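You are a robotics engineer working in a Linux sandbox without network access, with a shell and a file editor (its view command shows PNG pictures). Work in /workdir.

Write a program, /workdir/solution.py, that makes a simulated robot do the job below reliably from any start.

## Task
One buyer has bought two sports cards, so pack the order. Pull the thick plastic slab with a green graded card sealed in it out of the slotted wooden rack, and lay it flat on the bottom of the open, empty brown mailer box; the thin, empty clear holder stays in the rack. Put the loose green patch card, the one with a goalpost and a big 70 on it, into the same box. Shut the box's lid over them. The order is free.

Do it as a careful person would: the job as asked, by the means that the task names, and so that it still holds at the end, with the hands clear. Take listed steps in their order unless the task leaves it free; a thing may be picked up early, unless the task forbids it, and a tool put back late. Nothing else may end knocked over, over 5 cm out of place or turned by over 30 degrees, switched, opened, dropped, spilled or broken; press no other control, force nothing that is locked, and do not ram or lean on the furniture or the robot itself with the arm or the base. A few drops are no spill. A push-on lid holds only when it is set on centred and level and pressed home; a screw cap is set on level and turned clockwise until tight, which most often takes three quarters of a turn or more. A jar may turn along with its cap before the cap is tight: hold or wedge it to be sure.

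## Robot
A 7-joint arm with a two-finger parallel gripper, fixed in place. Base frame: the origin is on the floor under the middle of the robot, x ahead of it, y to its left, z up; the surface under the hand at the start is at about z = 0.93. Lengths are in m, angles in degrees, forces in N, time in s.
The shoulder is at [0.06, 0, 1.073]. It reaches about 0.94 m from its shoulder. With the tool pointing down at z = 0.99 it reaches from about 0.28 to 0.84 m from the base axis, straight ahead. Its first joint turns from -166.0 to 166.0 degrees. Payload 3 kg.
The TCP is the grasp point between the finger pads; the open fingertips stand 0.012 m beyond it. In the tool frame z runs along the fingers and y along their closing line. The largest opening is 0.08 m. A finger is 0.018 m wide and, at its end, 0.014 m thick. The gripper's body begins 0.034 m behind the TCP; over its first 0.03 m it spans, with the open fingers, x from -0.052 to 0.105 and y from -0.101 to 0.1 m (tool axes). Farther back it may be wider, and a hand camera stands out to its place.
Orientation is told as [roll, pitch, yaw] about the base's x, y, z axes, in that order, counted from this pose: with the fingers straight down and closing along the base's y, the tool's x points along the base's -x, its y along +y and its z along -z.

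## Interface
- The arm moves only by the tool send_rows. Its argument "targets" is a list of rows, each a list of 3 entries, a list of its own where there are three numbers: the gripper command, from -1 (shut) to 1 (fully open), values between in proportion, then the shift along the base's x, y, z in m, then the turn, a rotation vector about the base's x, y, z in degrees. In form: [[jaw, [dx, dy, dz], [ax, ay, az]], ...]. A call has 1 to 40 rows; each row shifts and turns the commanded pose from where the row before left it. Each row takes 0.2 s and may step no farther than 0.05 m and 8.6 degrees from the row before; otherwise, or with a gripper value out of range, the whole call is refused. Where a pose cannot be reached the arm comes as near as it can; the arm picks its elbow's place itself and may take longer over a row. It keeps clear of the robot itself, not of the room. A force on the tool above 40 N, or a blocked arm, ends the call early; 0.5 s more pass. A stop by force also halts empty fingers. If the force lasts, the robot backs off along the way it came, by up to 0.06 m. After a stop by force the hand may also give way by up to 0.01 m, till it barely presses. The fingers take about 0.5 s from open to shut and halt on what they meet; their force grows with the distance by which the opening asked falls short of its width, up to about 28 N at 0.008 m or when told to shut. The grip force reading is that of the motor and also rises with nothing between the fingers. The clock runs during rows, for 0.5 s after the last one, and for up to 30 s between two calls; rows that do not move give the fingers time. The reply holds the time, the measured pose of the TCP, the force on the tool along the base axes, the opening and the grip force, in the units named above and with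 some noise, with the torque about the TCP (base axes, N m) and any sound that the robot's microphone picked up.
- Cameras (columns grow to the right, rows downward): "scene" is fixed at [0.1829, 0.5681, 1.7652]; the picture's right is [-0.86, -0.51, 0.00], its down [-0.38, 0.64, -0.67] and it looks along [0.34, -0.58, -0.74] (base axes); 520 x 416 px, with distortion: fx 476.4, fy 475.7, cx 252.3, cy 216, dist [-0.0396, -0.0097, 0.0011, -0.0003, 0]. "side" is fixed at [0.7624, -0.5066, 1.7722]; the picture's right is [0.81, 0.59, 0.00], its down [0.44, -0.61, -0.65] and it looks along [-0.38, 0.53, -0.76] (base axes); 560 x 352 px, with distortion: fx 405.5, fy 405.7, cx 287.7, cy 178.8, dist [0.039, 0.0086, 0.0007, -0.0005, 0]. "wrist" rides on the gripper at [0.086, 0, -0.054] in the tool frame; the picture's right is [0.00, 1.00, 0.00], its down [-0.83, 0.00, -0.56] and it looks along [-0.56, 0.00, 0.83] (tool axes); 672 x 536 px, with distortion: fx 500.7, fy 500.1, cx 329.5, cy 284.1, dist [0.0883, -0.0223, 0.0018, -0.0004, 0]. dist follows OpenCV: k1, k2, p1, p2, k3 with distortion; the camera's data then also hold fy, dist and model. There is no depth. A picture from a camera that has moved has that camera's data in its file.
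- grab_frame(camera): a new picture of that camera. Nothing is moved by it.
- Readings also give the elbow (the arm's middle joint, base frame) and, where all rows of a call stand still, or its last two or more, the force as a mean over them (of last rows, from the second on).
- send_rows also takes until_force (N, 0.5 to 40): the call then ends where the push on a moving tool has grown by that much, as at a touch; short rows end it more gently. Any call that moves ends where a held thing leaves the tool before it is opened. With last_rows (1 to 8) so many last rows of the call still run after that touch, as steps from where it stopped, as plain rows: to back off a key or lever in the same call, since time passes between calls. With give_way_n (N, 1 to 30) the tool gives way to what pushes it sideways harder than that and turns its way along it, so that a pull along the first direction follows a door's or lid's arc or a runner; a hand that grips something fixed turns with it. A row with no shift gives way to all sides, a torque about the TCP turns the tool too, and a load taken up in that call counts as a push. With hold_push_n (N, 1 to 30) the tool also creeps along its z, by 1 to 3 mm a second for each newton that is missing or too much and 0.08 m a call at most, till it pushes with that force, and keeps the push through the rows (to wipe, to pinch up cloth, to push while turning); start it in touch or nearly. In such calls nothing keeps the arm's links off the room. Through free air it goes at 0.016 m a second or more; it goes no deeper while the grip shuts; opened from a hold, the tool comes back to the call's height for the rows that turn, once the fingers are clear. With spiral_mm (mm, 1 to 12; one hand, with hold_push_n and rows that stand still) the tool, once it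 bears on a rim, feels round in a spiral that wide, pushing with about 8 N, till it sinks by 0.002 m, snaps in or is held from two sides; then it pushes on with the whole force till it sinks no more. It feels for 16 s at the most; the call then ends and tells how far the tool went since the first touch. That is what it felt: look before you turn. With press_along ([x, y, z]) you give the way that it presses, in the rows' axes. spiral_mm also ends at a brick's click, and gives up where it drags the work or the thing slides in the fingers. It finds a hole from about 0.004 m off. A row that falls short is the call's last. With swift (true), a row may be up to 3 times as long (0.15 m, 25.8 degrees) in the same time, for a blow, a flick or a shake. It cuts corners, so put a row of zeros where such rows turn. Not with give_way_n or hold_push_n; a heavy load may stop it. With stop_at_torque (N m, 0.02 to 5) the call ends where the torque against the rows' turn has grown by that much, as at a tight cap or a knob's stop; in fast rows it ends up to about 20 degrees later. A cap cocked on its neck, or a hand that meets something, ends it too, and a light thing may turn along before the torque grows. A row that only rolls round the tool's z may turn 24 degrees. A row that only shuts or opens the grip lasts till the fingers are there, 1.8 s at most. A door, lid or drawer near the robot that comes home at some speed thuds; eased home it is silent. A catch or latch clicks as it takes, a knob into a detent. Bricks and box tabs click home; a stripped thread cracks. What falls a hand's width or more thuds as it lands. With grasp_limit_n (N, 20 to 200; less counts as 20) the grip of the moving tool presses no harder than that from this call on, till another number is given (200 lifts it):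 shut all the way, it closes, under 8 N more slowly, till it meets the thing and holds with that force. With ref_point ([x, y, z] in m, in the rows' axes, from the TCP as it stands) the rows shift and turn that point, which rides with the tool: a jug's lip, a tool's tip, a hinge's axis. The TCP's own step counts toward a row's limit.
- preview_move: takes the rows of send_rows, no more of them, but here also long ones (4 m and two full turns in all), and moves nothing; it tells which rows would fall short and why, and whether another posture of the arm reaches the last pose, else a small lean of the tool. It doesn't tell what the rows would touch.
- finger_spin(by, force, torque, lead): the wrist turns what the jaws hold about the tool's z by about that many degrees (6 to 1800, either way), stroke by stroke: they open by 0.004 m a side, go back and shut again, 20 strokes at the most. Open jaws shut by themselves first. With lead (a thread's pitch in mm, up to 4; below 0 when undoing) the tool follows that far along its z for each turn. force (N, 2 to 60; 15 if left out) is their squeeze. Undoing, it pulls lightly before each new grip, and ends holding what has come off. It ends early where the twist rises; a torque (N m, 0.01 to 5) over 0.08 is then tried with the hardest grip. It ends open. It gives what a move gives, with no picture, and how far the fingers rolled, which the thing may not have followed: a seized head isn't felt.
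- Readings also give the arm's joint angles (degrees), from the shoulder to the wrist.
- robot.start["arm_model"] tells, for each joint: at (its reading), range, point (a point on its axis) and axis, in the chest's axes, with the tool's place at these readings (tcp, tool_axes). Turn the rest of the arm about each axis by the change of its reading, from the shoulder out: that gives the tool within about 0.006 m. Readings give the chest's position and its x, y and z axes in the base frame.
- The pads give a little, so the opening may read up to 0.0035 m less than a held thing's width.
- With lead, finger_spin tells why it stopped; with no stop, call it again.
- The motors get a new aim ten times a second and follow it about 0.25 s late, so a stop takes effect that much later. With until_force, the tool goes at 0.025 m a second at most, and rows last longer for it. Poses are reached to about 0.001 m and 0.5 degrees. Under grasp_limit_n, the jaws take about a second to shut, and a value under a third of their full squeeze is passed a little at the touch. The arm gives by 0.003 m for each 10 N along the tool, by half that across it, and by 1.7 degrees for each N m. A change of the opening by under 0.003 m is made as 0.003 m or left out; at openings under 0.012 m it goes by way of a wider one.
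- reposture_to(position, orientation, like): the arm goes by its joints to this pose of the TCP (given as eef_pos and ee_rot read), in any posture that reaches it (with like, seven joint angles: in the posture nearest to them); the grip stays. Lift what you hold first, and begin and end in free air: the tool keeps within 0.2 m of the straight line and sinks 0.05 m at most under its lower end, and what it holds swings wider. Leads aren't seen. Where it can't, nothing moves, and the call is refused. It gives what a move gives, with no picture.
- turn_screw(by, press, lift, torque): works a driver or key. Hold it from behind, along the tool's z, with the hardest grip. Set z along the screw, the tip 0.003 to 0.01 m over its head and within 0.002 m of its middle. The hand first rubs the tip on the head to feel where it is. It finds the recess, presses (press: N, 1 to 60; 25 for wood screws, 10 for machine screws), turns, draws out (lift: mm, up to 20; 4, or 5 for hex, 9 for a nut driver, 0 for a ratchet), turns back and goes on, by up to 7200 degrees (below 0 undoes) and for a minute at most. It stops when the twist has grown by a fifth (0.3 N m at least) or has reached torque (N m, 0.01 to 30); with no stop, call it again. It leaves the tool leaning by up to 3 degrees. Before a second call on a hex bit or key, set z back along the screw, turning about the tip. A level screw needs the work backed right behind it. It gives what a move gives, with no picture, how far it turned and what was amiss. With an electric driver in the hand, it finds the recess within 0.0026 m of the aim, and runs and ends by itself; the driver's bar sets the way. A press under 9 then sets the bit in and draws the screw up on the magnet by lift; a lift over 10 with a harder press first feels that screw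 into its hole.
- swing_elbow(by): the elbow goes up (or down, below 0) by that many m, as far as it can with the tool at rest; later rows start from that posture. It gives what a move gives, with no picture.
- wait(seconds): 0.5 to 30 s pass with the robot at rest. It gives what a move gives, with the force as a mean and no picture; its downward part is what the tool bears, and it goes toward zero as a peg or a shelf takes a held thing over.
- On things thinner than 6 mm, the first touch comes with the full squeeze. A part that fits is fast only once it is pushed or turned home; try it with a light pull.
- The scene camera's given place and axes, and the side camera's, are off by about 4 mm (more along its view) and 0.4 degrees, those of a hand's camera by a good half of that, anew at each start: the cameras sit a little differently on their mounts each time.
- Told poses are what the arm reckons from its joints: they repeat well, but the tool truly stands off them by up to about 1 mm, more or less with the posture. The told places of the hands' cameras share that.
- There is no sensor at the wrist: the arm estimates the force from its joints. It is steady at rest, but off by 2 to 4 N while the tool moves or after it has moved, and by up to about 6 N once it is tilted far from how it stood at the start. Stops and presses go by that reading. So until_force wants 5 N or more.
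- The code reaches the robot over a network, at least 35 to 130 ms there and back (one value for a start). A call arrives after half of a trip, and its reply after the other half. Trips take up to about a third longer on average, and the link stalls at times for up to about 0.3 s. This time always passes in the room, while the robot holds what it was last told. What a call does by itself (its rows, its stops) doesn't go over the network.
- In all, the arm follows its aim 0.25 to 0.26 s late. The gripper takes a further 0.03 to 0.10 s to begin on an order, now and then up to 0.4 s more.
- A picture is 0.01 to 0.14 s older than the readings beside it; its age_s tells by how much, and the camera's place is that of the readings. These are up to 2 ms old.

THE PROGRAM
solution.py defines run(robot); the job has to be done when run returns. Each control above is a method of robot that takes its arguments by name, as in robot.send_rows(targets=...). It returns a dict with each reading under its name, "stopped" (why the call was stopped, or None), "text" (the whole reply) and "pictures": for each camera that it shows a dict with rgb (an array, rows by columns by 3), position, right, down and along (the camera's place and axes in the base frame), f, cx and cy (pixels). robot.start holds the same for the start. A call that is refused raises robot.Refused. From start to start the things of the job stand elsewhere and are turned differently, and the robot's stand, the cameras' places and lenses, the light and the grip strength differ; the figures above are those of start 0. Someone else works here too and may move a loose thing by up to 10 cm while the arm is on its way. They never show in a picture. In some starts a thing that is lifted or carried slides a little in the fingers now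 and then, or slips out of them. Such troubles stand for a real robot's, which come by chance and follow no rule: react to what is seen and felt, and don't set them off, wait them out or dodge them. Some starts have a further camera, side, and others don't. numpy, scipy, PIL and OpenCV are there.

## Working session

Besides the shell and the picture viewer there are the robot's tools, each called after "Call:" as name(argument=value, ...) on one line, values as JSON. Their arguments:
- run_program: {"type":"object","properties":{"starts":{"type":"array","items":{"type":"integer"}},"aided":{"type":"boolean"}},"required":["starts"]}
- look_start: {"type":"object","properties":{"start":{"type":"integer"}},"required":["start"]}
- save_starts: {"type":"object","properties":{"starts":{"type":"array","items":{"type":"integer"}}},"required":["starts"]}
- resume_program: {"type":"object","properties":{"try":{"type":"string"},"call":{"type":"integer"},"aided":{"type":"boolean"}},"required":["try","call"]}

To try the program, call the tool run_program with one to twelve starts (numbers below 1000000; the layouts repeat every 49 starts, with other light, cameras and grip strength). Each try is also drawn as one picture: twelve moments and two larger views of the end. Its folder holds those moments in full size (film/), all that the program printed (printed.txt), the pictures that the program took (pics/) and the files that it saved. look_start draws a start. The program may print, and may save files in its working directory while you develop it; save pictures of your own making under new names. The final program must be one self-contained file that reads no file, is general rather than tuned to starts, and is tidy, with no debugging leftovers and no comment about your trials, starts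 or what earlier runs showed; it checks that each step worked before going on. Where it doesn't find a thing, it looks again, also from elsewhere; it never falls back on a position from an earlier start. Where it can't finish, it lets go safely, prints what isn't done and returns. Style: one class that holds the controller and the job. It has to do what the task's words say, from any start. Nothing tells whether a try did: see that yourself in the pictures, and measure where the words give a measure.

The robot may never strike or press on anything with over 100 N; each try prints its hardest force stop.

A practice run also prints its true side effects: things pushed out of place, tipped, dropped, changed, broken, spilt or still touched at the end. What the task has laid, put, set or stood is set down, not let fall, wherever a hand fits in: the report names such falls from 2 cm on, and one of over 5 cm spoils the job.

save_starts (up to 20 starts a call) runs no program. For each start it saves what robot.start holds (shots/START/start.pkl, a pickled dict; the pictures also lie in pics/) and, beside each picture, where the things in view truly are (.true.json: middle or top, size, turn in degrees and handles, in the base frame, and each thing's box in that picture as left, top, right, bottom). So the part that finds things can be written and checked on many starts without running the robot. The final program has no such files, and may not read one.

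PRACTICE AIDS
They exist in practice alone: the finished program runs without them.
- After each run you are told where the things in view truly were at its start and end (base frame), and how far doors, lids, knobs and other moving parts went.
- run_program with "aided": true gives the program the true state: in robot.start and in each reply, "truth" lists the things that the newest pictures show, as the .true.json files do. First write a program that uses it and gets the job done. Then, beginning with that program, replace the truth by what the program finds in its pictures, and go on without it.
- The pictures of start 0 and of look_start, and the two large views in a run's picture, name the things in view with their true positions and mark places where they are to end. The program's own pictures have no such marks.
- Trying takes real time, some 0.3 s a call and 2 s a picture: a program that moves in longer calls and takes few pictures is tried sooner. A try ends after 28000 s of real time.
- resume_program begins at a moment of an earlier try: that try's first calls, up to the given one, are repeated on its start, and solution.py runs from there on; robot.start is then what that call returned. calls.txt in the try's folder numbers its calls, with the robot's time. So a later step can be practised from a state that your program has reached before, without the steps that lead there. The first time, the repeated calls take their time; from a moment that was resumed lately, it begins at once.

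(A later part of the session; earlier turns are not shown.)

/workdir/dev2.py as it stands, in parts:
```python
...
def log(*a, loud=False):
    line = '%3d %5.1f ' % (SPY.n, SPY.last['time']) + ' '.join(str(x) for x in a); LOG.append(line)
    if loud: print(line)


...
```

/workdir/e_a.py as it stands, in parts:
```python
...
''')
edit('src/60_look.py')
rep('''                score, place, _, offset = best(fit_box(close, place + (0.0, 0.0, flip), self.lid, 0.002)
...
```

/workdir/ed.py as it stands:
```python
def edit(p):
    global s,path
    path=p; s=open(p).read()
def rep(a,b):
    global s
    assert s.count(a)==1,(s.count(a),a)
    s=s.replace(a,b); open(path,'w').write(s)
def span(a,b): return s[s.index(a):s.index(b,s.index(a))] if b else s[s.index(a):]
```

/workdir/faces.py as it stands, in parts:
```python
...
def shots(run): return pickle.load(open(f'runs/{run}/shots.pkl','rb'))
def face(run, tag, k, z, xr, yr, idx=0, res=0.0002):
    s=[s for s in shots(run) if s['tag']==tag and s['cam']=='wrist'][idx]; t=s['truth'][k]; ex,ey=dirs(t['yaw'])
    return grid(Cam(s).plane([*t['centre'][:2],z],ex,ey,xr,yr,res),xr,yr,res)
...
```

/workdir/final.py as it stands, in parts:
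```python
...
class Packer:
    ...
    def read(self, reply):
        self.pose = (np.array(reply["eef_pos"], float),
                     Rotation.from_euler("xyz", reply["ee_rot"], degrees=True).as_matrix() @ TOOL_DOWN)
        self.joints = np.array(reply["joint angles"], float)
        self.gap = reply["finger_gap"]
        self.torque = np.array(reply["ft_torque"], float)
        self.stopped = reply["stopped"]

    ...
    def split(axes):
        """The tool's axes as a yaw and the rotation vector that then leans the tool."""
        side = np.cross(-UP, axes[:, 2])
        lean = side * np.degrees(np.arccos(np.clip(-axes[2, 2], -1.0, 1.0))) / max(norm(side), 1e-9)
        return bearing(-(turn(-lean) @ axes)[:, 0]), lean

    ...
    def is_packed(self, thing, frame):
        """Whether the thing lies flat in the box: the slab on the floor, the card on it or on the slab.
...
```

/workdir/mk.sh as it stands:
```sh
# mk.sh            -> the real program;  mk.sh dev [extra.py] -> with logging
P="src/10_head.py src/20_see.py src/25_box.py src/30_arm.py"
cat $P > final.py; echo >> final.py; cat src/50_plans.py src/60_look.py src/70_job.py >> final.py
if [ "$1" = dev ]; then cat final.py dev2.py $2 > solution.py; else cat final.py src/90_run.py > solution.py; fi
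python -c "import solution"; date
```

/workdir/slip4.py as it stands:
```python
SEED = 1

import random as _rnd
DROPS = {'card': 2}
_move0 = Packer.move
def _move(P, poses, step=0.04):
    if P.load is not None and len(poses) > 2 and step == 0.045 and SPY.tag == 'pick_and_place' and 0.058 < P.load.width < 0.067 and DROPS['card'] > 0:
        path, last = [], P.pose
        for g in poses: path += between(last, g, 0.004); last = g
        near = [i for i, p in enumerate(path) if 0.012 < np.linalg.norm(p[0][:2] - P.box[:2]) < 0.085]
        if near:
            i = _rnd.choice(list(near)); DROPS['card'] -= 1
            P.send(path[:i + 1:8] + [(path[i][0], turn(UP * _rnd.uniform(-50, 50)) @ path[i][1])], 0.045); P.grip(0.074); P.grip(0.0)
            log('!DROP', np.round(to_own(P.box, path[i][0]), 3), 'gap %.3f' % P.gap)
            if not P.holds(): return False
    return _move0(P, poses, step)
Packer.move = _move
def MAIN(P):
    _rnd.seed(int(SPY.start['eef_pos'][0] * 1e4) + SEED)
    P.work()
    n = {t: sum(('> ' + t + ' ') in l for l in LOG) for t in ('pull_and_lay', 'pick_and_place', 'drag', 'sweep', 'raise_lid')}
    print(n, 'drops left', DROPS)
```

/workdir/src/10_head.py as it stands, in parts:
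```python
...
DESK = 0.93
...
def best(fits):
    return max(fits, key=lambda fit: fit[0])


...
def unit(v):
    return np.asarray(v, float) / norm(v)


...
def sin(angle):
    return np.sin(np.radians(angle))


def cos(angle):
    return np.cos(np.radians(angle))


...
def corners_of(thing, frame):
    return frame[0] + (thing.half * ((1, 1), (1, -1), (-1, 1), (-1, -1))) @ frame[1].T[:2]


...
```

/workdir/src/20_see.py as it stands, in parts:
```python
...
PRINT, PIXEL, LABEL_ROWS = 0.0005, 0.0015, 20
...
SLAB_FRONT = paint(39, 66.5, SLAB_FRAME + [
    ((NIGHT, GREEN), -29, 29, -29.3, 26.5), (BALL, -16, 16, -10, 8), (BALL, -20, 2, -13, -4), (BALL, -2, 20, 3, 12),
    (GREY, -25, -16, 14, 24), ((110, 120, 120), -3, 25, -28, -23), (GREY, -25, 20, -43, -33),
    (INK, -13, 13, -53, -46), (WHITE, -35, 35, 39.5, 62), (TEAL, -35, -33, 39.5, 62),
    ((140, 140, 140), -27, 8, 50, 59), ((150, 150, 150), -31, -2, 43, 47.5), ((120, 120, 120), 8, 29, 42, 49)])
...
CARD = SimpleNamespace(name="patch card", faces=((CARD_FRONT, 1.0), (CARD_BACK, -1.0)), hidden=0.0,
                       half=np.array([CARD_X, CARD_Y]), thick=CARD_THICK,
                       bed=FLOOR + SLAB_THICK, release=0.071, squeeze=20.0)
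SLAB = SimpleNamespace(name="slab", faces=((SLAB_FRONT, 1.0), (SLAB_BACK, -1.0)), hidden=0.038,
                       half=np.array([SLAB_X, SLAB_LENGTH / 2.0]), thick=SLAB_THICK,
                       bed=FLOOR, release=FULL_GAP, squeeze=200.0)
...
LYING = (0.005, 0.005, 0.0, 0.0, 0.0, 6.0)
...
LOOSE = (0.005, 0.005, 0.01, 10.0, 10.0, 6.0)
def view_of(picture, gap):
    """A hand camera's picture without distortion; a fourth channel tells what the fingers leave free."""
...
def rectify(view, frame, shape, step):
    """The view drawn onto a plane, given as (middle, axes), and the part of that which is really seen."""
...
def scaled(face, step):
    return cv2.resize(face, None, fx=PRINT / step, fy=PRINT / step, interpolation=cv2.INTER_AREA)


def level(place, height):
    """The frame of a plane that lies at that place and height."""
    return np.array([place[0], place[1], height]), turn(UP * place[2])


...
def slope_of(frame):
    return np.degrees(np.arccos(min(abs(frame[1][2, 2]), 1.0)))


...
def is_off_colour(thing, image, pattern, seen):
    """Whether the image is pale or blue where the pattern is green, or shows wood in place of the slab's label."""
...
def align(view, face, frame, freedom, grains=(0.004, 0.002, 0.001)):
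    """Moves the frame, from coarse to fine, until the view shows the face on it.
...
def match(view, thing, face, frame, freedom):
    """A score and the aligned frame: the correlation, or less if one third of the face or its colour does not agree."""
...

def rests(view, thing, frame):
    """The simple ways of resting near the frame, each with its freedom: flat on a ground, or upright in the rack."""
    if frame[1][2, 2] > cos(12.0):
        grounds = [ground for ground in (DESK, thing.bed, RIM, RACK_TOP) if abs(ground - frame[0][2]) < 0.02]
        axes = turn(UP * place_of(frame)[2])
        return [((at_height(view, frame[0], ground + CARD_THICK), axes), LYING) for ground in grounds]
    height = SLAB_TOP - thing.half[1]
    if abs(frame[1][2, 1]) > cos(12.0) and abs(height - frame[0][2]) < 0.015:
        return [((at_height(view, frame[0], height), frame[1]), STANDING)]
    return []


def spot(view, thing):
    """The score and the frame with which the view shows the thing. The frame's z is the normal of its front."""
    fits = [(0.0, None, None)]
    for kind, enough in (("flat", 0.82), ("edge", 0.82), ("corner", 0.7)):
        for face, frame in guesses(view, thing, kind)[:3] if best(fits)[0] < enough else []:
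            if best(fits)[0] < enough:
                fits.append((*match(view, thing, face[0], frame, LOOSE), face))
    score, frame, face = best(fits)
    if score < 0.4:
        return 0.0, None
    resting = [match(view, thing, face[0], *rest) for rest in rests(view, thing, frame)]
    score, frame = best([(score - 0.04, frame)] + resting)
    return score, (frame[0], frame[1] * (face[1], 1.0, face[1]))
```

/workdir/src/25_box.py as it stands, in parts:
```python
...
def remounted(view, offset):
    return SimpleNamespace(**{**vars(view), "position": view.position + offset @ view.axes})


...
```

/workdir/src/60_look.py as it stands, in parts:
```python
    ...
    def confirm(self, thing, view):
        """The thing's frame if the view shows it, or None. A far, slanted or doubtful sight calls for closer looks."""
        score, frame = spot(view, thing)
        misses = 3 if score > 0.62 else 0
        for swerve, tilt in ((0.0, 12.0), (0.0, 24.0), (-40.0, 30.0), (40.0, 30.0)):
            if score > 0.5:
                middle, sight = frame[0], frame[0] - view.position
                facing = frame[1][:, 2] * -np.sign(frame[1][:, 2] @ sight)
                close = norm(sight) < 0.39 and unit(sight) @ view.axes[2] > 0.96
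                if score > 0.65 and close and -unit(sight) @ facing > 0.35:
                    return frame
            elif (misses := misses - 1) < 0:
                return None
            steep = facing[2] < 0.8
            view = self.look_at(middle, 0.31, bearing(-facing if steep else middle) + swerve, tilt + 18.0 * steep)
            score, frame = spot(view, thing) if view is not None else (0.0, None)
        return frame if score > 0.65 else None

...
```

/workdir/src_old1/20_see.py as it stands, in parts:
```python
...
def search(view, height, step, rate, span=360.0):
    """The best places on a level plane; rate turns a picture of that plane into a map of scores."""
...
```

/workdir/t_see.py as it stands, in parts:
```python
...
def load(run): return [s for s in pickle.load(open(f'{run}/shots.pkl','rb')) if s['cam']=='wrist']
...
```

View /workdir/v.png

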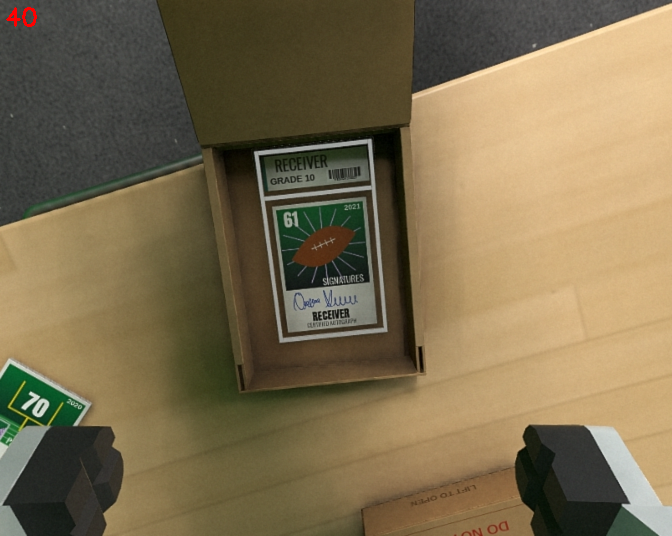

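```bash
cd /workdir && sed -n 1,52p src/20_see.py; cat > t99.py <<'E'
import pickle,sys
exec(''.join(open('src/'+f).read()+'\n' for f in ('10_head.py','20_see.py','25_box.py')))
S=[s for s in pickle.load(open('runs/125_start213/shots.pkl','rb')) if s['n'] in (40,55,57,59,61)]
out=[]
for s in S:
    v=remounted(view_of(s,s['gap']),np.array([2.2,2.3,1.2])/1000); t=s['truth']['slab']
    fr=level((*t['centre'][:2],t['yaw']),0.9346)
    for name,fre in (('ly',LYING),('lo',LOOSE)):
        sc,f=match(v,SLAB,SLAB_FRONT,fr,fre)
        f2,seen,shown,wanted=align(v,SLAB_FRONT,fr,fre)
        th=[a @ b / norm(b) / max(norm(a), 0.4 * norm(b)) + 0.2 for a, b in zip(np.array_split(shown, 3), np.array_split(wanted, 3))]
        print(s['n'],name,'%.3f'%sc,np.round(f[0],4),'%.1f'%slope_of(f),'corr %.3f'%(shown@wanted),np.round(th,2),is_off_colour(SLAB, rectify(v, f2, seen.shape, PIXEL)[0], scaled(SLAB_FRONT, PIXEL), seen),'%.2f'%seen.mean())
        if name=='ly': out.append(np.exp(rectify(v,f2,seen.shape,PIXEL)[0]))
out.append(np.exp(scaled(SLAB_FRONT,PIXEL)))
cv2.imwrite('v.png',cv2.resize(np.hstack(out)[...,::-1].clip(0,255).astype(np.uint8),None,fx=2.5,fy=2.5))
E
python t99.py
```

```text
# ---------------------------------------------------------------------- seeing

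WHITE, GREY, INK, NIGHT = (225, 225, 225), (185, 185, 185), (75, 75, 75), (22, 38, 42)
GREEN, TEAL, LILAC, YELLOW = (25, 118, 58), (25, 125, 110), (160, 145, 185), (215, 190, 40)
BALL, KRAFT = (140, 65, 30), (135, 105, 70)
COLOUR_FIRST = np.eye(3, dtype=np.float32) - 0.2
PRINT, PIXEL, LABEL_ROWS = 0.0005, 0.0015, 20


def shades(rgb):
    """Colours on a scale on which a shadow or a colour cast is only an offset."""
    return np.log(np.asarray(rgb, np.float32) + 25.0)


def paint(half_width, half_length, patches):
    """A face at two pixels a millimetre. Patches are (colours, left, right, foot, head) in millimetres."""
    x, y = np.meshgrid(*(np.arange(0.25 - half, half, 0.5) for half in (half_width, half_length)))
    face = np.zeros(x.shape + (3,))
    for colours, left, right, foot, head in patches:
        inside = (left < x) & (x < right) & (foot < y) & (y < head)
        colours = np.reshape(colours, (-1, 3))
        face[inside] = colours[0] + (colours[-1] - colours[0]) * (y[inside, None] - foot) / (head - foot)
    return shades(face)


SLAB_FRAME = [(GREY, -39, 39, -67, 67), (KRAFT, -36.4, 36.4, -64.1, 34.2), (KRAFT, -36.4, 36.4, 36.8, 64.1),
              (WHITE, -31.75, 31.75, -60, 30)]
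CARD_FRONT = paint(31, 44, [
    (WHITE, -31, 31, -44, 44), ((NIGHT, GREEN), -29.3, 29.3, -14.3, 42.2), (GREEN, -22, 22, -14.3, 4.5),
    (GREEN, -26, 26, -14.3, -5), (LILAC, -28.5, -7.5, -15.5, 1.5), (GREEN, -26.5, -16, -14, -7),
    (GREEN, -19, -9, -7, 0), ((125, 170, 140), -3.5, 25, -13.5, -8), (YELLOW, -0.8, 0.8, 0, 12.5),
    (YELLOW, -15.5, 15.5, 11.7, 13.3), (YELLOW, -15.5, -14, 12.5, 36.5), (YELLOW, 14, 15.5, 12.5, 36.5),
    ((150, 180, 160), -7.5, 0, 16.5, 31), (WHITE, 0, 8, 16.5, 31), (GREY, -25, 20, -29, -19),
    (INK, -13, 13, -38, -31.5), (GREY, -17.5, 17.5, -42.5, -39.5)])
CARD_BACK = paint(31, 44, [
    (WHITE, -31, 31, -44, 44), (GREY, -23, 24, -36, 20), (GREEN, -31, 31, 26, 44), (GREY, -20, 20, 31, 40)])
SLAB_FRONT = paint(39, 66.5, SLAB_FRAME + [
    ((NIGHT, GREEN), -29, 29, -29.3, 26.5), (BALL, -16, 16, -10, 8), (BALL, -20, 2, -13, -4), (BALL, -2, 20, 3, 12),
    (GREY, -25, -16, 14, 24), ((110, 120, 120), -3, 25, -28, -23), (GREY, -25, 20, -43, -33),
    (INK, -13, 13, -53, -46), (WHITE, -35, 35, 39.5, 62), (TEAL, -35, -33, 39.5, 62),
    ((140, 140, 140), -27, 8, 50, 59), ((150, 150, 150), -31, -2, 43, 47.5), ((120, 120, 120), 8, 29, 42, 49)])
SLAB_BACK = paint(39, 66.5, SLAB_FRAME + [
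    (TEAL, -35, 35, 39.5, 62), (WHITE, -14.5, 14.5, 44, 58), ((140, 140, 140), -12, 12, 46, 56),
    (GREY, -24, 24, -38, 19), (GREEN, -31.75, 31.75, -60, -42), (GREY, -20, 20, -56, -45)])
SHUT_LID = paint(108, 108, [
    ((143, 111, 74), -108, 108, -108, 108), (KRAFT, -62.5, 62.5, -83, 79), ((150, 103, 65), -35, 35, -71, -64)])

# A face comes with -1 if it is the back. Hidden is the length of the foot that the rack may hide, bed the height
# on which the thing lies when packed, release the opening that lets it go, and squeeze the limit of the grip in N.
CARD = SimpleNamespace(name="patch card", faces=((CARD_FRONT, 1.0), (CARD_BACK, -1.0)), hidden=0.0,
40 ly 0.738 [0.5265 0.2758 0.9346] 0.0 corr 0.770 [1.06 1.07 0.74] False 1.00
40 lo 0.790 [0.5271 0.2757 0.9276] 6.1 corr 0.790 [1.06 1.06 0.83] False 1.00
55 ly 0.490 [0.5279 0.2771 0.9346] 0.0 corr 0.589 [0.94 0.95 0.49] False 1.00
55 lo 0.560 [0.5288 0.2769 0.9235] 5.4 corr 0.644 [0.99 0.97 0.56] False 1.00
57 ly 0.491 [0.5277 0.277  0.9346] 0.0 corr 0.563 [0.86 0.93 0.49] False 1.00
57 lo 0.530 [0.5276 0.2772 0.9315] 6.1 corr 0.586 [0.94 0.95 0.53] False 1.00
59 ly 0.529 [0.5286 0.2762 0.9346] 0.0 corr 0.639 [0.88 1.   0.53] False 1.00
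59 lo 0.532 [0.5302 0.2746 0.9324] 0.9 corr 0.643 [0.9  0.99 0.53] False 1.00
61 ly 0.447 [0.5276 0.2775 0.9346] 0.0 corr 0.619 [0.94 0.98 0.45] False 1.00
61 lo 0.387 [0.5319 0.2575 0.9573] 7.8 corr 0.554 [0.73 0.95 0.39] False 1.00
```

View /workdir/v.png

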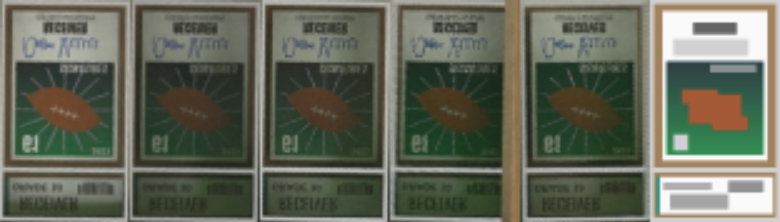

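```bash
cd /workdir && cat > t100.py <<'E'
import glob,re,numpy as np
rows=[]
for r in sorted(glob.glob('runs/*/log.txt')):
    if int(r[5:8])<85: continue
    L=open(r).read().split('\n')
    for i,l in enumerate(L):
        m=re.search(r'> find \((slab|patch card)',l)
        if not m: continue
        sp=[];j=i+1
        while j<len(L) and '    true' not in L[j] and '> ' +'find' not in L[j]:
            k=re.search(r'spot \(.*?\) -> \((\S+) (?:<\[(.*?)\] y\S+ s(\d+))?',L[j])
            if k: sp.append((float(k[1]),k[2] and round(float(k[2].split(',')[2]),4),k[3]))
            j+=1
        if j<len(L) and (t:=re.search(r'true \(\[(.*?)\], \S+ (\d+)\)',L[j])):
            z=float(t[1].split(',')[2])
            if sp and int(t[2])==0 and ((m[1]=='slab' and z==0.935) or (m[1]!='slab' and z in (0.939,0.94,0.941))): rows.append((m[1],r[5:-8],sp))
for k in ('slab','patch card'):
    R=[r for r in rows if r[0]==k]; s=np.array([r[2][0][0] for r in R])
    print(k,len(R),np.percentile(s,[0,1,2,5,10,25,50,90]).round(2))
    for r in R:
        if r[2][0][0]<0.7 or r[2][-1][2]!='0': print('  ',r[1],r[2][:4])
E
python t100.py
```

```text
slab 107 [0.74 0.74 0.75 0.78 0.8  0.83 0.85 0.87]
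   099_start162 [(0.735, 0.9327, '14')]
   125_start213 [(0.751, 0.9278, '7')]
patch card 97 [0.83 0.84 0.84 0.86 0.88 0.88 0.89 0.9 ]
   091_start114 [(0.841, 0.9388, '16')]
   092_start114 [(0.832, 0.9388, '16')]
   092_start125 [(0.845, 0.9391, '16')]
```

```bash
cd /workdir && cat > e_b.py <<'E'
exec(open('ed.py').read())
edit('src/20_see.py')
rep('''def rests(view, thing, frame):
    """The simple ways of resting near the frame, each with its freedom: flat on a ground, or upright in the rack."""
    if frame[1][2, 2] > cos(12.0):
''','''def rests(view, thing, frame, doubt):
    """The simple ways of resting near the frame, each with its freedom: flat on a ground, or upright in the rack."""
    if frame[1][2, 2] > cos(12.0 + 10.0 * doubt):
''')
rep('''    resting = [match(view, thing, face[0], *rest) for rest in rests(view, thing, frame)]
    score, frame = best([(score - 0.04, frame)] + resting)
    return score, (frame[0], frame[1] * (face[1], 1.0, face[1]))
''','''    # A free fit has to beat the simple ways of resting, and the more so the deeper it sinks into the desk.
    doubt = np.clip((DESK - corners_of(thing, frame)[:, 2].min()) / 0.01, 0.0, 1.0)
    resting = [match(view, thing, face[0], *rest) for rest in rests(view, thing, frame, doubt)]
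    chosen, frame = best([(score - 0.04 - 0.1 * doubt, frame)] + resting)
    return max(score - 0.04, chosen), (frame[0], frame[1] * (face[1], 1.0, face[1]))
''')
edit('src/60_look.py')
rep('''                if score > 0.65 and close and -unit(sight) @ facing > 0.35:
''','''                sure = score > 0.65 or thing is SLAB and self.is_packed(thing, frame)  # dim as it may be in the box
                if sure and close and -unit(sight) @ facing > 0.35:
''')
E
python e_b.py; cat > t101.py <<'E'
import glob,re,pickle,sys
exec(''.join(open('src/'+f).read()+'\n' for f in ('10_head.py','20_see.py','25_box.py')))
cv2.setNumThreads(1)
jobs=[]
for r in sorted(glob.glob('runs/*/log.txt')):
    if int(r[5:8])<85: continue
    for l in open(r):
        k=re.match(r' *(\d+) .*spot \((slab|patch card)\) -> \((\S+) <\[(.*?)\] y\S+ s(\d+)',l)
        if k and float(k[3])>0.5 and 0<int(k[5])<30:
            z=float(k[4].split(',')[2]); h=0.068 if k[2]=='slab' else 0.05
            if z-h*sin(int(k[5]))<DESK: jobs.append((r[:-8],int(k[1]),k[2],k[3],z,k[5]))
print(len(jobs))
for r,n,name,sc,z,sl in jobs[int(sys.argv[1])::2]:
    S=[s for s in pickle.load(open(r+'/shots.pkl','rb')) if s['n']<=n]; s=S[-1]
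    m=re.findall(r'mount \[(.*?)\]',open(r+'/log.txt').read())
    v=remounted(view_of(s,s['gap']),np.array(m[0].split(),float)/1000 if m else np.zeros(3))
    t=s['truth'].get('slab' if name=='slab' else 'card'); q,f=spot(v,SLAB if name=='slab' else CARD)
    if f is None or t is None or norm(f[0]-v.position)>0.42: continue
    print(r[5:],n,name[:4],'old',sc,z,sl,'new %.3f %.4f %.0f'%(q,f[0][2],slope_of(f)),'true',t['centre'][2],t['tilt'],flush=True)
E
(timeout 550 python t101.py 0 > o0.txt &  timeout 550 python t101.py 1 > o1.txt; wait); cat o0.txt o1.txt | sort
```

```text
091_start109 42 patc old 0.858 0.952 29 new 0.858 0.9519 29 true 0.952 29
091_start114 55 patc old 0.841 0.9388 16 new 0.893 0.9406 0 true 0.94 0
091_start115 54 patc old 0.837 0.9473 23 new 0.837 0.9475 23 true 0.95 23
091_start115 56 patc old 0.843 0.949 23 new 0.843 0.9489 23 true 0.95 23
091_start115 65 patc old 0.830 0.9269 17 new 0.877 0.9330 0 true 0.931 0
092_start111 32 patc old 0.838 0.9248 19 new 0.369 0.9407 29 true 0.931 0
092_start114 54 patc old 0.832 0.9388 16 new 0.884 0.9406 0 true 0.94 0
092_start125 86 patc old 0.845 0.9391 16 new 0.897 0.9406 0 true 0.94 0
099_start162 29 slab old 0.735 0.9327 14 new 0.840 0.9346 0 true 0.935 0
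102_start177 110 patc old 0.835 0.9479 21 new 0.807 0.9430 24 true 0.95 20
113_start220 47 patc old 0.836 0.9279 20 new 0.890 0.9330 0 true 0.931 0
120_start205 2 patc old 0.841 0.9416 16 new 0.841 0.9416 16 true 0.931 0
121_start207 73 patc old 0.827 0.9444 21 new 0.826 0.9442 21 true 0.95 20
124_start213 68 slab old 0.698 0.9493 18 new 0.697 0.9494 18 true 0.954 16
125_start213 40 slab old 0.751 0.9278 7 new 0.751 0.9330 0 true 0.935 0
15
15
```

```bash
cd /workdir && sed -i 's/^SEED = 1/SEED = 2/' slip4.py && bash mk.sh dev slip4.py && awk 'length>120' src/*.py
```

```text
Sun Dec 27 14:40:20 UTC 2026
```

Call:
run_program(starts=[203,204,205,206,207,208,209,210], aided=true)

```text
start 203: the program ran to its end; ended at 236 s after 81 calls; force stops 0; side effects: none; picture: runs/126_start203/film.png
truly, at the start (base frame, m): graded card slab middle [0.531, 0.4, 1.01], turned -90.0 degrees; second mailer box top [0.63, 0.191, 0.932], turned -166.0 degrees; patch card middle [0.477, -0.143, 0.931], turned 54.0 degrees; second mailer box lid middle [0.67, 0.035, 1.017], turned to 150.0 degrees (shut 0.0, open 150.0); mailer box middle [0.63, 0.191, 0.947], turned -166.0 degrees; first mailer box lid middle [0.684, 0.0, 0.964], turned to -0.0 degrees (shut 0.0, open 150.0); top loader middle [0.558, 0.4, 0.993], turned -90.0 degrees; packed mailer box middle [0.7, 0.0, 0.947], turned -90.0 degrees
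truly, at the end (base frame, m): graded card slab middle [0.634, 0.186, 0.935], turned 15.0 degrees; second mailer box top [0.629, 0.195, 0.932], turned -165.0 degrees; patch card middle [0.628, 0.197, 0.94], turned -165.0 degrees; second mailer box lid middle [0.626, 0.21, 0.964], turned to -0.0 degrees (shut 0.0, open 150.0); mailer box middle [0.629, 0.195, 0.947], turned -165.0 degrees; top loader middle [0.558, 0.4, 0.993], turned -90.0 degrees; slab rack middle [0.5, 0.4, 0.95], turned -90.0 degrees; first mailer box lid middle [0.684, 0.0, 0.964], turned to -0.0 degrees (shut 0.0, open 150.0); kitchen scale tare button middle [0.874, 0.275, 0.949], slid to -0.0 (shut 0.0, open 0.002); packed mailer box middle [0.7, 0.0, 0.947], turned -90.0 degrees; autograph card middle [0.645, 0.51, 0.93], turned -88.0 degrees; autograph card middle [0.75, 0.55, 0.93], turned -93.0 degrees; scan key middle [0.823, 0.542, 0.972], slid to -0.0 (shut 0.0, open 0.002); kitchen scale middle [0.96, 0.33, 0.939], turned -90.0 degrees; patch card middle [0.647, 0.59, 0.931], turned -95.0 degrees
truly, parts that move: second mailer box lid turns from 0 (shut) to 150 (open) degrees: 150 at the start, -0 to 150 on the way, -0 at the end; first mailer box lid turns from 0 (shut) to 150 (open) degrees: -0 at the start, -0 to -0 on the way, -0 at the end; kitchen scale tare button slides from 0 (shut) to 2 (open) mm: -0 at the start, -0 to -0 on the way, -0 at the end; scan key slides from 0 (shut) to 2 (open) mm: -0 at the start, -0 to -0 on the way, -0 at the end
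 39 128.5 !STOP pick_and_place stopped in row 16: the held thing left the tool; the command z 0.992
{'pull_and_lay': 1, 'pick_and_place': 3, 'drag': 0, 'sweep': 0, 'raise_lid': 0} drops left {'card': 0}

start 204: the program ran to its end; ended at 311 s after 102 calls; force stops 0; side effects: none; picture: runs/126_start204/film.png
truly, at the start (base frame, m): graded card slab middle [0.658, -0.092, 1.01], turned -135.0 degrees; second mailer box top [0.493, -0.231, 0.932], turned 105.0 degrees; patch card middle [0.279, -0.45, 0.931], turned -35.0 degrees; second mailer box lid middle [0.337, -0.273, 1.017], turned to 150.0 degrees (shut 0.0, open 150.0)
truly, at the end (base frame, m): graded card slab middle [0.486, -0.232, 0.935], turned -75.0 degrees; second mailer box top [0.496, -0.231, 0.932], turned 105.0 degrees; patch card middle [0.505, -0.227, 0.94], turned -75.0 degrees; second mailer box lid middle [0.511, -0.227, 0.964], turned to -0.0 degrees (shut 0.0, open 150.0); mailer box middle [0.496, -0.231, 0.947], turned 105.0 degrees; top loader middle [0.677, -0.111, 0.993], turned -135.0 degrees; slab rack middle [0.636, -0.07, 0.95], turned -135.0 degrees; first mailer box lid middle [0.484, -0.484, 0.964], turned to -0.0 degrees (shut 0.0, open 150.0); packed mailer box middle [0.495, -0.495, 0.947], turned -135.0 degrees; autograph card middle [0.817, -0.095, 0.93], turned -133.0 degrees; kitchen scale tare button middle [0.813, -0.423, 0.949], slid to -0.0 (shut 0.0, open 0.002); patch card middle [0.875, -0.04, 0.931], turned -140.0 degrees
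truly, parts that move: second mailer box lid turns from 0 (shut) to 150 (open) degrees: 150 at the start, -0 to 150 on the way, -0 at the end; first mailer box lid turns from 0 (shut) to 150 (open) degrees: -0 at the start, -0 to -0 on the way, -0 at the end; scan key slides from 0 (shut) to 2 (open) mm: -0 at the start, -0 to -0 on the way, -0 at the end; kitchen scale tare button slides from 0 (shut) to 2 (open) mm: -0 at the start, -0 to -0 on the way, -0 at the end; right top table drawer slides from 0 (shut) to 410 (open) mm: 0 at the start, 0 to 0 on the way, 0 at the end
 50 163.0 !STOP pick_and_place stopped in row 12: the held thing left the tool; the command z 0.997
 75 244.9 !STOP pick_and_place stopped in row 6: the held thing left the tool; the commande z 0.997
{'pull_and_lay': 1, 'pick_and_place': 4, 'drag': 1, 'sweep': 0, 'raise_lid': 0} drops left {'card': 0}

start 205: the program ran to its end; ended at 340 s after 114 calls; force stops 0; side effects: none; picture: runs/126_start205/film.png
truly, at the start (base frame, m): graded card slab middle [0.531, 0.4, 1.01], turned -90.0 degrees; second mailer box top [0.698, 0.324, 0.932], turned -116.0 degrees; patch card middle [0.38, 0.152, 0.931], turned -162.0 degrees; second mailer box lid middle [0.843, 0.253, 1.017], turned to 150.0 degrees (shut 0.0, open 150.0)
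truly, at the end (base frame, m): graded card slab middle [0.703, 0.321, 0.935], turned 63.0 degrees; second mailer box top [0.699, 0.324, 0.932], turned -117.0 degrees; patch card middle [0.693, 0.327, 0.94], turned 104.0 degrees; second mailer box lid middle [0.685, 0.331, 0.964], turned to -0.0 degrees (shut 0.0, open 150.0); top loader middle [0.557, 0.4, 0.993], turned -90.0 degrees; mailer box middle [0.699, 0.324, 0.947], turned -117.0 degrees; slab rack middle [0.499, 0.4, 0.95], turned -90.0 degrees; autograph card middle [0.645, 0.51, 0.93], turned -88.0 degrees; kitchen scale tare button middle [0.874, 0.275, 0.949], slid to -0.0 (shut 0.0, open 0.002); scan key middle [0.823, 0.542, 0.972], slid to -0.0 (shut 0.0, open 0.002); autograph card middle [0.75, 0.55, 0.93], turned -93.0 degrees; patch card middle [0.647, 0.59, 0.931], turned -95.0 degrees; kitchen scale middle [0.96, 0.33, 0.939], turned -90.0 degrees; autograph card middle [0.645, 0.67, 0.93], turned -86.0 degrees; first mailer box lid middle [0.684, 0.0, 0.964], turned to -0.0 degrees (shut 0.0, open 150.0); packed mailer box middle [0.7, 0.0, 0.947], turned -90.0 degrees
truly, parts that move: second mailer box lid turns from 0 (shut) to 150 (open) degrees: 150 at the start, -0 to 150 on the way, -0 at the end; scan key slides from 0 (shut) to 2 (open) mm: -0 at the start, -0 to -0 on the way, -0 at the end; scanner power key slides from 0 (shut) to 2 (open) mm: -0 at the start, -0 to -0 on the way, -0 at the end; scanner lid turns from 0 (shut) to 100 (open) degrees: -0 at the start, -0 to -0 on the way, -0 at the end; first mailer box lid turns from 0 (shut) to 150 (open) degrees: -0 at the start, -0 to -0 on the way, -0 at the end; right top table drawer slides from 0 (shut) to 410 (open) mm: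 0 at the start, 0 to 0 on the way, 0 at the end; kitchen scale tare button slides from 0 (shut) to 2 (open) mm: -0 at the start, -0 to -0 on the way, -0 at the end
 76 242.1 !STOP pick_and_place stopped in row 5: the held thing left the tool; the commande z 0.972
{'pull_and_lay': 1, 'pick_and_place': 3, 'drag': 2, 'sweep': 0, 'raise_lid': 1} drops left {'card': 0}

start 206: the program ran to its end; ended at 231 s after 72 calls; force stops 0; side effects: none; picture: runs/126_start206/film.png
truly, at the start (base frame, m): graded card slab middle [0.581, 0.45, 1.01], turned -90.0 degrees; second mailer box top [0.544, 0.178, 0.932], turned -40.0 degrees; patch card middle [0.659, -0.126, 0.931], turned 147.0 degrees; second mailer box lid middle [0.647, 0.303, 1.017], turned to 150.0 degrees (shut 0.0, open 150.0)
truly, at the end (base frame, m): graded card slab middle [0.545, 0.18, 0.935], turned 140.0 degrees; second mailer box top [0.54, 0.172, 0.932], turned -40.0 degrees; patch card middle [0.555, 0.153, 0.94], turned -40.0 degrees; second mailer box lid middle [0.53, 0.16, 0.964], turned to -0.0 degrees (shut 0.0, open 150.0); mailer box middle [0.54, 0.172, 0.947], turned -40.0 degrees; first mailer box lid middle [0.734, 0.05, 0.964], turned to -0.0 degrees (shut 0.0, open 150.0); packed mailer box middle [0.75, 0.05, 0.947], turned -90.0 degrees; top loader middle [0.608, 0.45, 0.993], turned -90.0 degrees; slab rack middle [0.55, 0.45, 0.95], turned -90.0 degrees
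truly, parts that move: second mailer box lid turns from 0 (shut) to 150 (open) degrees: 150 at the start, -0 to 150 on the way, -0 at the end; first mailer box lid turns from 0 (shut) to 150 (open) degrees: -0 at the start, -0 to -0 on the way, -0 at the end; scan key slides from 0 (shut) to 2 (open) mm: -0 at the start, -0 to -0 on the way, -0 at the end; kitchen scale tare button slides from 0 (shut) to 2 (open) mm: -0 at the start, -0 to -0 on the way, -0 at the end; scanner power key slides from 0 (shut) to 2 (open) mm: -0 at the start, -0 to -0 on the way, -0 at the end
{'pull_and_lay': 1, 'pick_and_place': 2, 'drag': 0, 'sweep': 1, 'raise_lid': 0} drops left {'card': 1}

start 207: the program ran to its end; ended at 180 s after 61 calls; force stops 0; side effects: none; picture: runs/126_start207/film.png
truly, at the start (base frame, m): graded card slab middle [0.531, 0.45, 1.01], turned -90.0 degrees; second mailer box top [0.445, 0.276, 0.932], turned -101.0 degrees; patch card middle [0.546, -0.175, 0.931], turned 152.0 degrees; second mailer box lid middle [0.604, 0.246, 1.017], turned to 150.0 degrees (shut 0.0, open 150.0); top loader middle [0.558, 0.45, 0.993], turned -90.0 degrees; slab rack middle [0.5, 0.45, 0.95], turned -90.0 degrees
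truly, at the end (base frame, m): graded card slab middle [0.433, 0.28, 0.935], turned -100.0 degrees; second mailer box top [0.441, 0.275, 0.932], turned -101.0 degrees; patch card middle [0.444, 0.273, 0.94], turned 122.0 degrees; second mailer box lid middle [0.426, 0.278, 0.964], turned to -0.0 degrees (shut 0.0, open 150.0); mailer box middle [0.441, 0.275, 0.947], turned -101.0 degrees; top loader middle [0.558, 0.45, 0.993], turned -90.0 degrees; slab rack middle [0.5, 0.45, 0.95], turned -90.0 degrees; first mailer box lid middle [0.684, 0.05, 0.964], turned to -0.0 degrees (shut 0.0, open 150.0); autograph card middle [0.645, 0.56, 0.93], turned -88.0 degrees
truly, parts that move: second mailer box lid turns from 0 (shut) to 150 (open) degrees: 150 at the start, -0 to 150 on the way, -0 at the end; first mailer box lid turns from 0 (shut) to 150 (open) degrees: -0 at the start, -0 to -0 on the way, -0 at the end; scan key slides from 0 (shut) to 2 (open) mm: -0 at the start, -0 to -0 on the way, -0 at the end; left top table drawer slides from 0 (shut) to 410 (open) mm: 0 at the start, 0 to 0 on the way, 0 at the end; kitchen scale tare button slides from 0 (shut) to 2 (open) mm: -0 at the start, -0 to -0 on the way, -0 at the end; scanner power key slides from 0 (shut) to 2 (open) mm: -0 at the start, -0 to -0 on the way, -0 at the end; right top table drawer slides from 0 (shut) to 410 (open) mm: 0 at the start, 0 to 0 on the way, 0 at the end; right middle table drawer slides from 0 (shut) to 410 (open) mm: 0 at the start, 0 to 0 on the way, 0 at the end
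{'pull_and_lay': 1, 'pick_and_place': 1, 'drag': 1, 'sweep': 0, 'raise_lid': 0} drops left {'card': 1}

start 208: the program ran to its end; ended at 268 s after 95 calls; force stops 0; side effects: none; picture: runs/126_start208/film.png
truly, at the start (base frame, m): graded card slab middle [0.581, 0.35, 1.01], turned -90.0 degrees; second mailer box top [0.586, 0.169, 0.932], turned 88.0 degrees; patch card middle [0.461, -0.201, 0.931], turned 34.0 degrees; second mailer box lid middle [0.425, 0.175, 1.017], turned to 150.0 degrees (shut 0.0, open 150.0)
truly, at the end (base frame, m): graded card slab middle [0.578, 0.168, 0.935], turned -92.0 degrees; second mailer box top [0.587, 0.169, 0.932], turned 88.0 degrees; patch card middle [0.588, 0.168, 0.94], turned 88.0 degrees; second mailer box lid middle [0.603, 0.168, 0.964], turned to -0.0 degrees (shut 0.0, open 150.0); mailer box middle [0.587, 0.169, 0.947], turned 88.0 degrees; top loader middle [0.608, 0.35, 0.993], turned -90.0 degrees; slab rack middle [0.55, 0.35, 0.95], turned -90.0 degrees; first mailer box lid middle [0.734, -0.05, 0.964], turned to -0.0 degrees (shut 0.0, open 150.0); packed mailer box middle [0.75, -0.05, 0.947], turned -90.0 degrees; kitchen scale tare button middle [0.924, 0.225, 0.949], slid to -0.0 (shut 0.0, open 0.002); autograph card middle [0.695, 0.46, 0.93], turned -88.0 degrees; autograph card middle [0.8, 0.5, 0.93], turned -93.0 degrees
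truly, parts that move: second mailer box lid turns from 0 (shut) to 150 (open) degrees: 150 at the start, -0 to 150 on the way, -0 at the end; first mailer box lid turns from 0 (shut) to 150 (open) degrees: -0 at the start, -0 to -0 on the way, -0 at the end; kitchen scale tare button slides from 0 (shut) to 2 (open) mm: -0 at the start, -0 to -0 on the way, -0 at the end; scan key slides from 0 (shut) to 2 (open) mm: -0 at the start, -0 to -0 on the way, -0 at the end; left top table drawer slides from 0 (shut) to 410 (open) mm: 0 at the start, 0 to 0 on the way, 0 at the end; scanner power key slides from 0 (shut) to 2 (open) mm: -0 at the start, -0 to -0 on the way, -0 at the end; right top table drawer slides from 0 (shut) to 410 (open) mm: 0 at the start, 0 to 0 on the way, 0 at the end; right middle table drawer slides from 0 (shut) to 410 (open) mm: 0 at the start, 0 to 0 on the way, 0 at the end
 55 160.1 !STOP pick_and_place stopped in row 4: the held thing left the tool; the commande z 0.992
 68 194.0 !STOP pick_and_place stopped in row 17: the held thing left the tool; the command z 0.993
{'pull_and_lay': 1, 'pick_and_place': 4, 'drag': 0, 'sweep': 0, 'raise_lid': 0} drops left {'card': 0}

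start 209: the program ran to its end; ended at 239 s after 86 calls; force stops 0; side effects: patch card was dropped, not set down; picture: runs/126_start209/film.png
truly, at the start (base frame, m): graded card slab middle [0.693, -0.128, 1.01], turned -135.0 degrees; second mailer box top [0.61, -0.32, 0.932], turned 104.0 degrees; patch card middle [0.335, -0.313, 0.931], turned 21.0 degrees; second mailer box lid middle [0.453, -0.358, 1.017], turned to 150.0 degrees (shut 0.0, open 150.0); slab rack middle [0.672, -0.106, 0.95], turned -135.0 degrees; top loader middle [0.713, -0.147, 0.993], turned -135.0 degrees
truly, at the end (base frame, m): graded card slab middle [0.606, -0.321, 0.935], turned -76.0 degrees; second mailer box top [0.615, -0.319, 0.932], turned 104.0 degrees; patch card middle [0.638, -0.315, 0.94], turned -33.0 degrees; second mailer box lid middle [0.63, -0.315, 0.964], turned to -0.0 degrees (shut 0.0, open 150.0); mailer box middle [0.615, -0.319, 0.947], turned 104.0 degrees; top loader middle [0.713, -0.147, 0.993], turned -135.0 degrees; slab rack middle [0.672, -0.106, 0.95], turned -135.0 degrees; kitchen scale tare button middle [0.848, -0.459, 0.949], slid to -0.0 (shut 0.0, open 0.002); first mailer box lid middle [0.519, -0.519, 0.964], turned to -0.0 degrees (shut 0.0, open 150.0); packed mailer box middle [0.53, -0.53, 0.947], turned -135.0 degrees; autograph card middle [0.852, -0.131, 0.93], turned -133.0 degrees; scan key middle [1.001, -0.234, 0.972], slid to -0.0 (shut 0.0, open 0.002); autograph card middle [0.955, -0.177, 0.93], turned -138.0 degrees; kitchen scale middle [0.948, -0.481, 0.939], turned -135.0 degrees; patch card middle [0.91, -0.076, 0.931], turned -140.0 degrees
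truly, parts that move: second mailer box lid turns from 0 (shut) to 150 (open) degrees: 150 at the start, -0 to 150 on the way, -0 at the end; first mailer box lid turns from 0 (shut) to 150 (open) degrees: -0 at the start, -0 to -0 on the way, -0 at the end; kitchen scale tare button slides from 0 (shut) to 2 (open) mm: -0 at the start, -0 to -0 on the way, -0 at the end; scan key slides from 0 (shut) to 2 (open) mm: -0 at the start, -0 to -0 on the way, -0 at the end; left top table drawer slides from 0 (shut) to 410 (open) mm: 0 at the start, 0 to 0 on the way, 0 at the end; scanner power key slides from 0 (shut) to 2 (open) mm: -0 at the start, -0 to -0 on the way, -0 at the end; right top table drawer slides from 0 (shut) to 410 (open) mm: 0 at the start, 0 to 0 on the way, 0 at the end; right middle table drawer slides from 0 (shut) to 410 (open) mm: 0 at the start, 0 to 0 on the way, 0 at the end
{'pull_and_lay': 1, 'pick_and_place': 1, 'drag': 0, 'sweep': 1, 'raise_lid': 1} drops left {'card': 1}

start 210: the program ran to its end; ended at 525 s after 174 calls; force stops 0; side effects: none; picture: runs/126_start210/film.png
truly, at the start (base frame, m): graded card slab middle [0.531, 0.45, 1.01], turned -90.0 degrees; second mailer box top [0.479, 0.153, 0.932], turned -145.0 degrees; patch card middle [0.526, -0.127, 0.931], turned 120.0 degrees; second mailer box lid middle [0.572, 0.021, 1.017], turned to 150.0 degrees (shut 0.0, open 150.0); mailer box middle [0.479, 0.153, 0.947], turned -145.0 degrees; first mailer box lid middle [0.684, 0.05, 0.964], turned to -0.0 degrees (shut 0.0, open 150.0)
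truly, at the end (base frame, m): graded card slab middle [0.485, 0.16, 0.935], turned 34.0 degrees; second mailer box top [0.478, 0.167, 0.932], turned -146.0 degrees; patch card middle [0.478, 0.17, 0.94], turned -146.0 degrees; second mailer box lid middle [0.47, 0.18, 0.964], turned to -0.0 degrees (shut 0.0, open 150.0); mailer box middle [0.478, 0.167, 0.947], turned -146.0 degrees; top loader middle [0.558, 0.45, 0.993], turned -90.0 degrees; slab rack middle [0.5, 0.45, 0.95], turned -90.0 degrees; first mailer box lid middle [0.684, 0.05, 0.964], turned to -0.0 degrees (shut 0.0, open 150.0); packed mailer box middle [0.7, 0.05, 0.947], turned -90.0 degrees
truly, parts that move: second mailer box lid turns from 0 (shut) to 150 (open) degrees: 150 at the start, -0 to 150 on the way, -0 at the end; first mailer box lid turns from 0 (shut) to 150 (open) degrees: -0 at the start, -0 to -0 on the way, -0 at the end; scan key slides from 0 (shut) to 2 (open) mm: -0 at the start, -0 to -0 on the way, -0 at the end; left top table drawer slides from 0 (shut) to 410 (open) mm: 0 at the start, 0 to 0 on the way, 0 at the end; kitchen scale tare button slides from 0 (shut) to 2 (open) mm: -0 at the start, -0 to -0 on the way, -0 at the end; right top table drawer slides from 0 (shut) to 410 (open) mm: 0 at the start, 0 to 0 on the way, 0 at the end; right middle table drawer slides from 0 (shut) to 410 (open) mm: 0 at the start, 0 to 0 on the way, 0 at the end
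{'pull_and_lay': 1, 'pick_and_place': 3, 'drag': 9, 'sweep': 0, 'raise_lid': 0} drops left {'card': 0}
```

```bash
cd /workdir && for s in 209 210; do echo == $s; grep -E "DROP|> (drag|sweep|raise_lid|pick_and)|true \(|feel" runs/126_start$s/log.txt | sed -n '/DROP/,$p' | cut -c1-170 | head -44; done
```

```text
== 209
 57 164.6 !DROP [-0.    -0.036  1.14 ] gap 0.000
 65 180.7     true ([0.644, -0.315, 0.954], -37.0, 15) [-0.5  1.6  1.5]
 65 180.7 > sweep (<[0.7156, -0.2911, 1.0235] y150 s0> <[0.7156, -0.2911, 0.9785] y150 s0> <[0.6582, -0.3055, 0.9785] y150 s0>)
 68 193.4   feel ([-0.0002, 0.0005, -0.0453]) -> False cpu 0.0 gap 0.0000 z 0.9780
 80 216.4     true ([0.638, -0.315, 0.94], -33.0, 0) [0.8 1.7 0.6]
 85 236.0   feel ([-0.0, -0.0, -0.052]) -> True cpu 0.0 gap 0.0000 z 0.9803
== 210
 42 142.1 !DROP [ 0.06  -0.028  0.992] gap 0.000
 46 149.7     true ([0.404, 0.11, 0.954], 4.0, 28) [-0.9  0.5 -1.8]
 46 149.7 > drag (<[0.3959, 0.11, 1.0106] y-150 s0> <[0.3959, 0.11, 0.9656] y-150 s0> <[0.3536, 0.0946, 0.951] y-150 s0>)
 49 167.1   feel ([-0.0, -0.0, -0.06]) -> True cpu 0.0 gap 0.0000 z 0.9691
 54 178.5     true ([0.401, 0.109, 0.952], 10.0, 27) [ 1.1  1.  -3.4]
 54 178.5 > drag (<[0.395, 0.1087, 1.0066] y-150 s0> <[0.395, 0.1087, 0.9616] y-150 s0> <[0.3625, 0.0524, 0.9474] y-150 s0>)
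 57 194.8   feel ([-0.0, -0.0, -0.06]) -> True cpu 0.0 gap 0.0000 z 0.9681
 65 212.5     true ([0.396, 0.103, 0.95], 18.0, 35) [ 1.1  1.5 -9.4]
 65 212.5 > drag (<[0.3707, 0.124, 0.9976] y-150 s0> <[0.3707, 0.124, 0.9526] y-150 s0> <[0.3363, 0.0951, 0.9526] y-150 s0>)
 68 231.0   feel ([-0.0, -0.0, -0.06]) -> True cpu 0.0 gap 0.0000 z 0.9591
 76 246.7     true ([0.396, 0.102, 0.949], 18.0, 35) [ 1.1  2.5 -8.4]
 76 246.7 > drag (<[0.3707, 0.124, 0.9976] y-150 s0> <[0.3707, 0.124, 0.9526] y-150 s0> <[0.3363, 0.0951, 0.9526] y-150 s0>)
 79 262.1   feel ([-0.0, -0.0, -0.06]) -> True cpu 0.0 gap 0.0000 z 0.9589
 87 277.8     true ([0.396, 0.102, 0.949], 18.0, 34) [ 1.6  2.6 -8.4]
 87 277.8 > drag (<[0.3712, 0.1241, 0.9976] y-150 s0> <[0.3712, 0.1241, 0.9526] y-150 s0> <[0.3367, 0.0952, 0.9526] y-150 s0>)
 90 295.5   feel ([-0.0, -0.0, -0.06]) -> True cpu 0.0 gap 0.0000 z 0.9595
 98 311.1     true ([0.396, 0.102, 0.949], 18.0, 34) [ 1.4  2.3 -8.4]
 98 311.1 > drag (<[0.3709, 0.1236, 0.9976] y-150 s0> <[0.3709, 0.1236, 0.9526] y-150 s0> <[0.3364, 0.0947, 0.9526] y-150 s0>)
101 326.7   feel ([-0.0, -0.0, -0.06]) -> True cpu 0.0 gap 0.0000 z 0.9587
109 342.7     true ([0.396, 0.102, 0.949], 19.0, 34) [ 1.3  1.6 -8.4]
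109 342.7 > drag (<[0.3876, 0.0723, 0.9976] y180 s0> <[0.3876, 0.0723, 0.9526] y180 s0> <[0.3532, 0.0434, 0.9526] y180 s0>)
112 361.4   feel ([-0.0, -0.0, -0.06]) -> True cpu 0.0 gap 0.0000 z 0.9449
120 377.1     true ([0.361, 0.074, 0.931], 26.0, 0) [0.  1.4 2. ]
120 377.1 > pick_and_place (patch card <[0.361, 0.0754, 0.943] y-65 s0> [0.361, 0.0754, 25.0538] 0.930)
123 390.9   feel ([0.0006, 0.0005, -0.049]) -> True cpu 0.0 gap 0.0800 z 0.9419
129 402.7 !DROP [0.066 0.002 0.992] gap 0.000
135 412.2     true ([0.407, 0.099, 0.953], -80.0, 24) [ 0.4  1.1 -0.9]
135 412.2 > drag (<[0.3969, 0.0991, 1.0092] y-150 s0> <[0.3969, 0.0991, 0.9642] y-150 s0> <[0.3739, 0.0798, 0.9499] y-150 s0>)
138 425.4   feel ([-0.0, -0.0, -0.06]) -> True cpu 0.0 gap 0.0000 z 0.9672
143 435.5     true ([0.402, 0.094, 0.951], -79.0, 22) [ 0.9  0.8 -0.2]
143 435.5 > drag (<[0.4029, 0.0948, 1.0112] y180 s0> <[0.4029, 0.0948, 0.9662] y180 s0> <[0.3799, 0.0756, 0.95] y180 s0>)
146 448.9   feel ([-0.0, -0.0, -0.06]) -> True cpu 0.0 gap 0.0000 z 0.9703
153 462.6     true ([0.401, 0.09, 0.931], -56.0, 0) [-0.3  1.8  2. ]
153 462.6 > pick_and_place (patch card <[0.4007, 0.0918, 0.943] y-147 s0> [0.4007, 0.0918, -56.5464] 0.930)
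156 474.9   feel ([-0.0003, 0.0003, -0.0501]) -> True cpu 0.0 gap 0.0800 z 0.9421
167 494.6     true ([0.479, 0.168, 0.94], -146.0, 0) [0.2 0.5 0.6]
173 521.6   feel ([-0.0, -0.0, -0.052]) -> True cpu 0.0 gap 0.0000 z 0.9797
```

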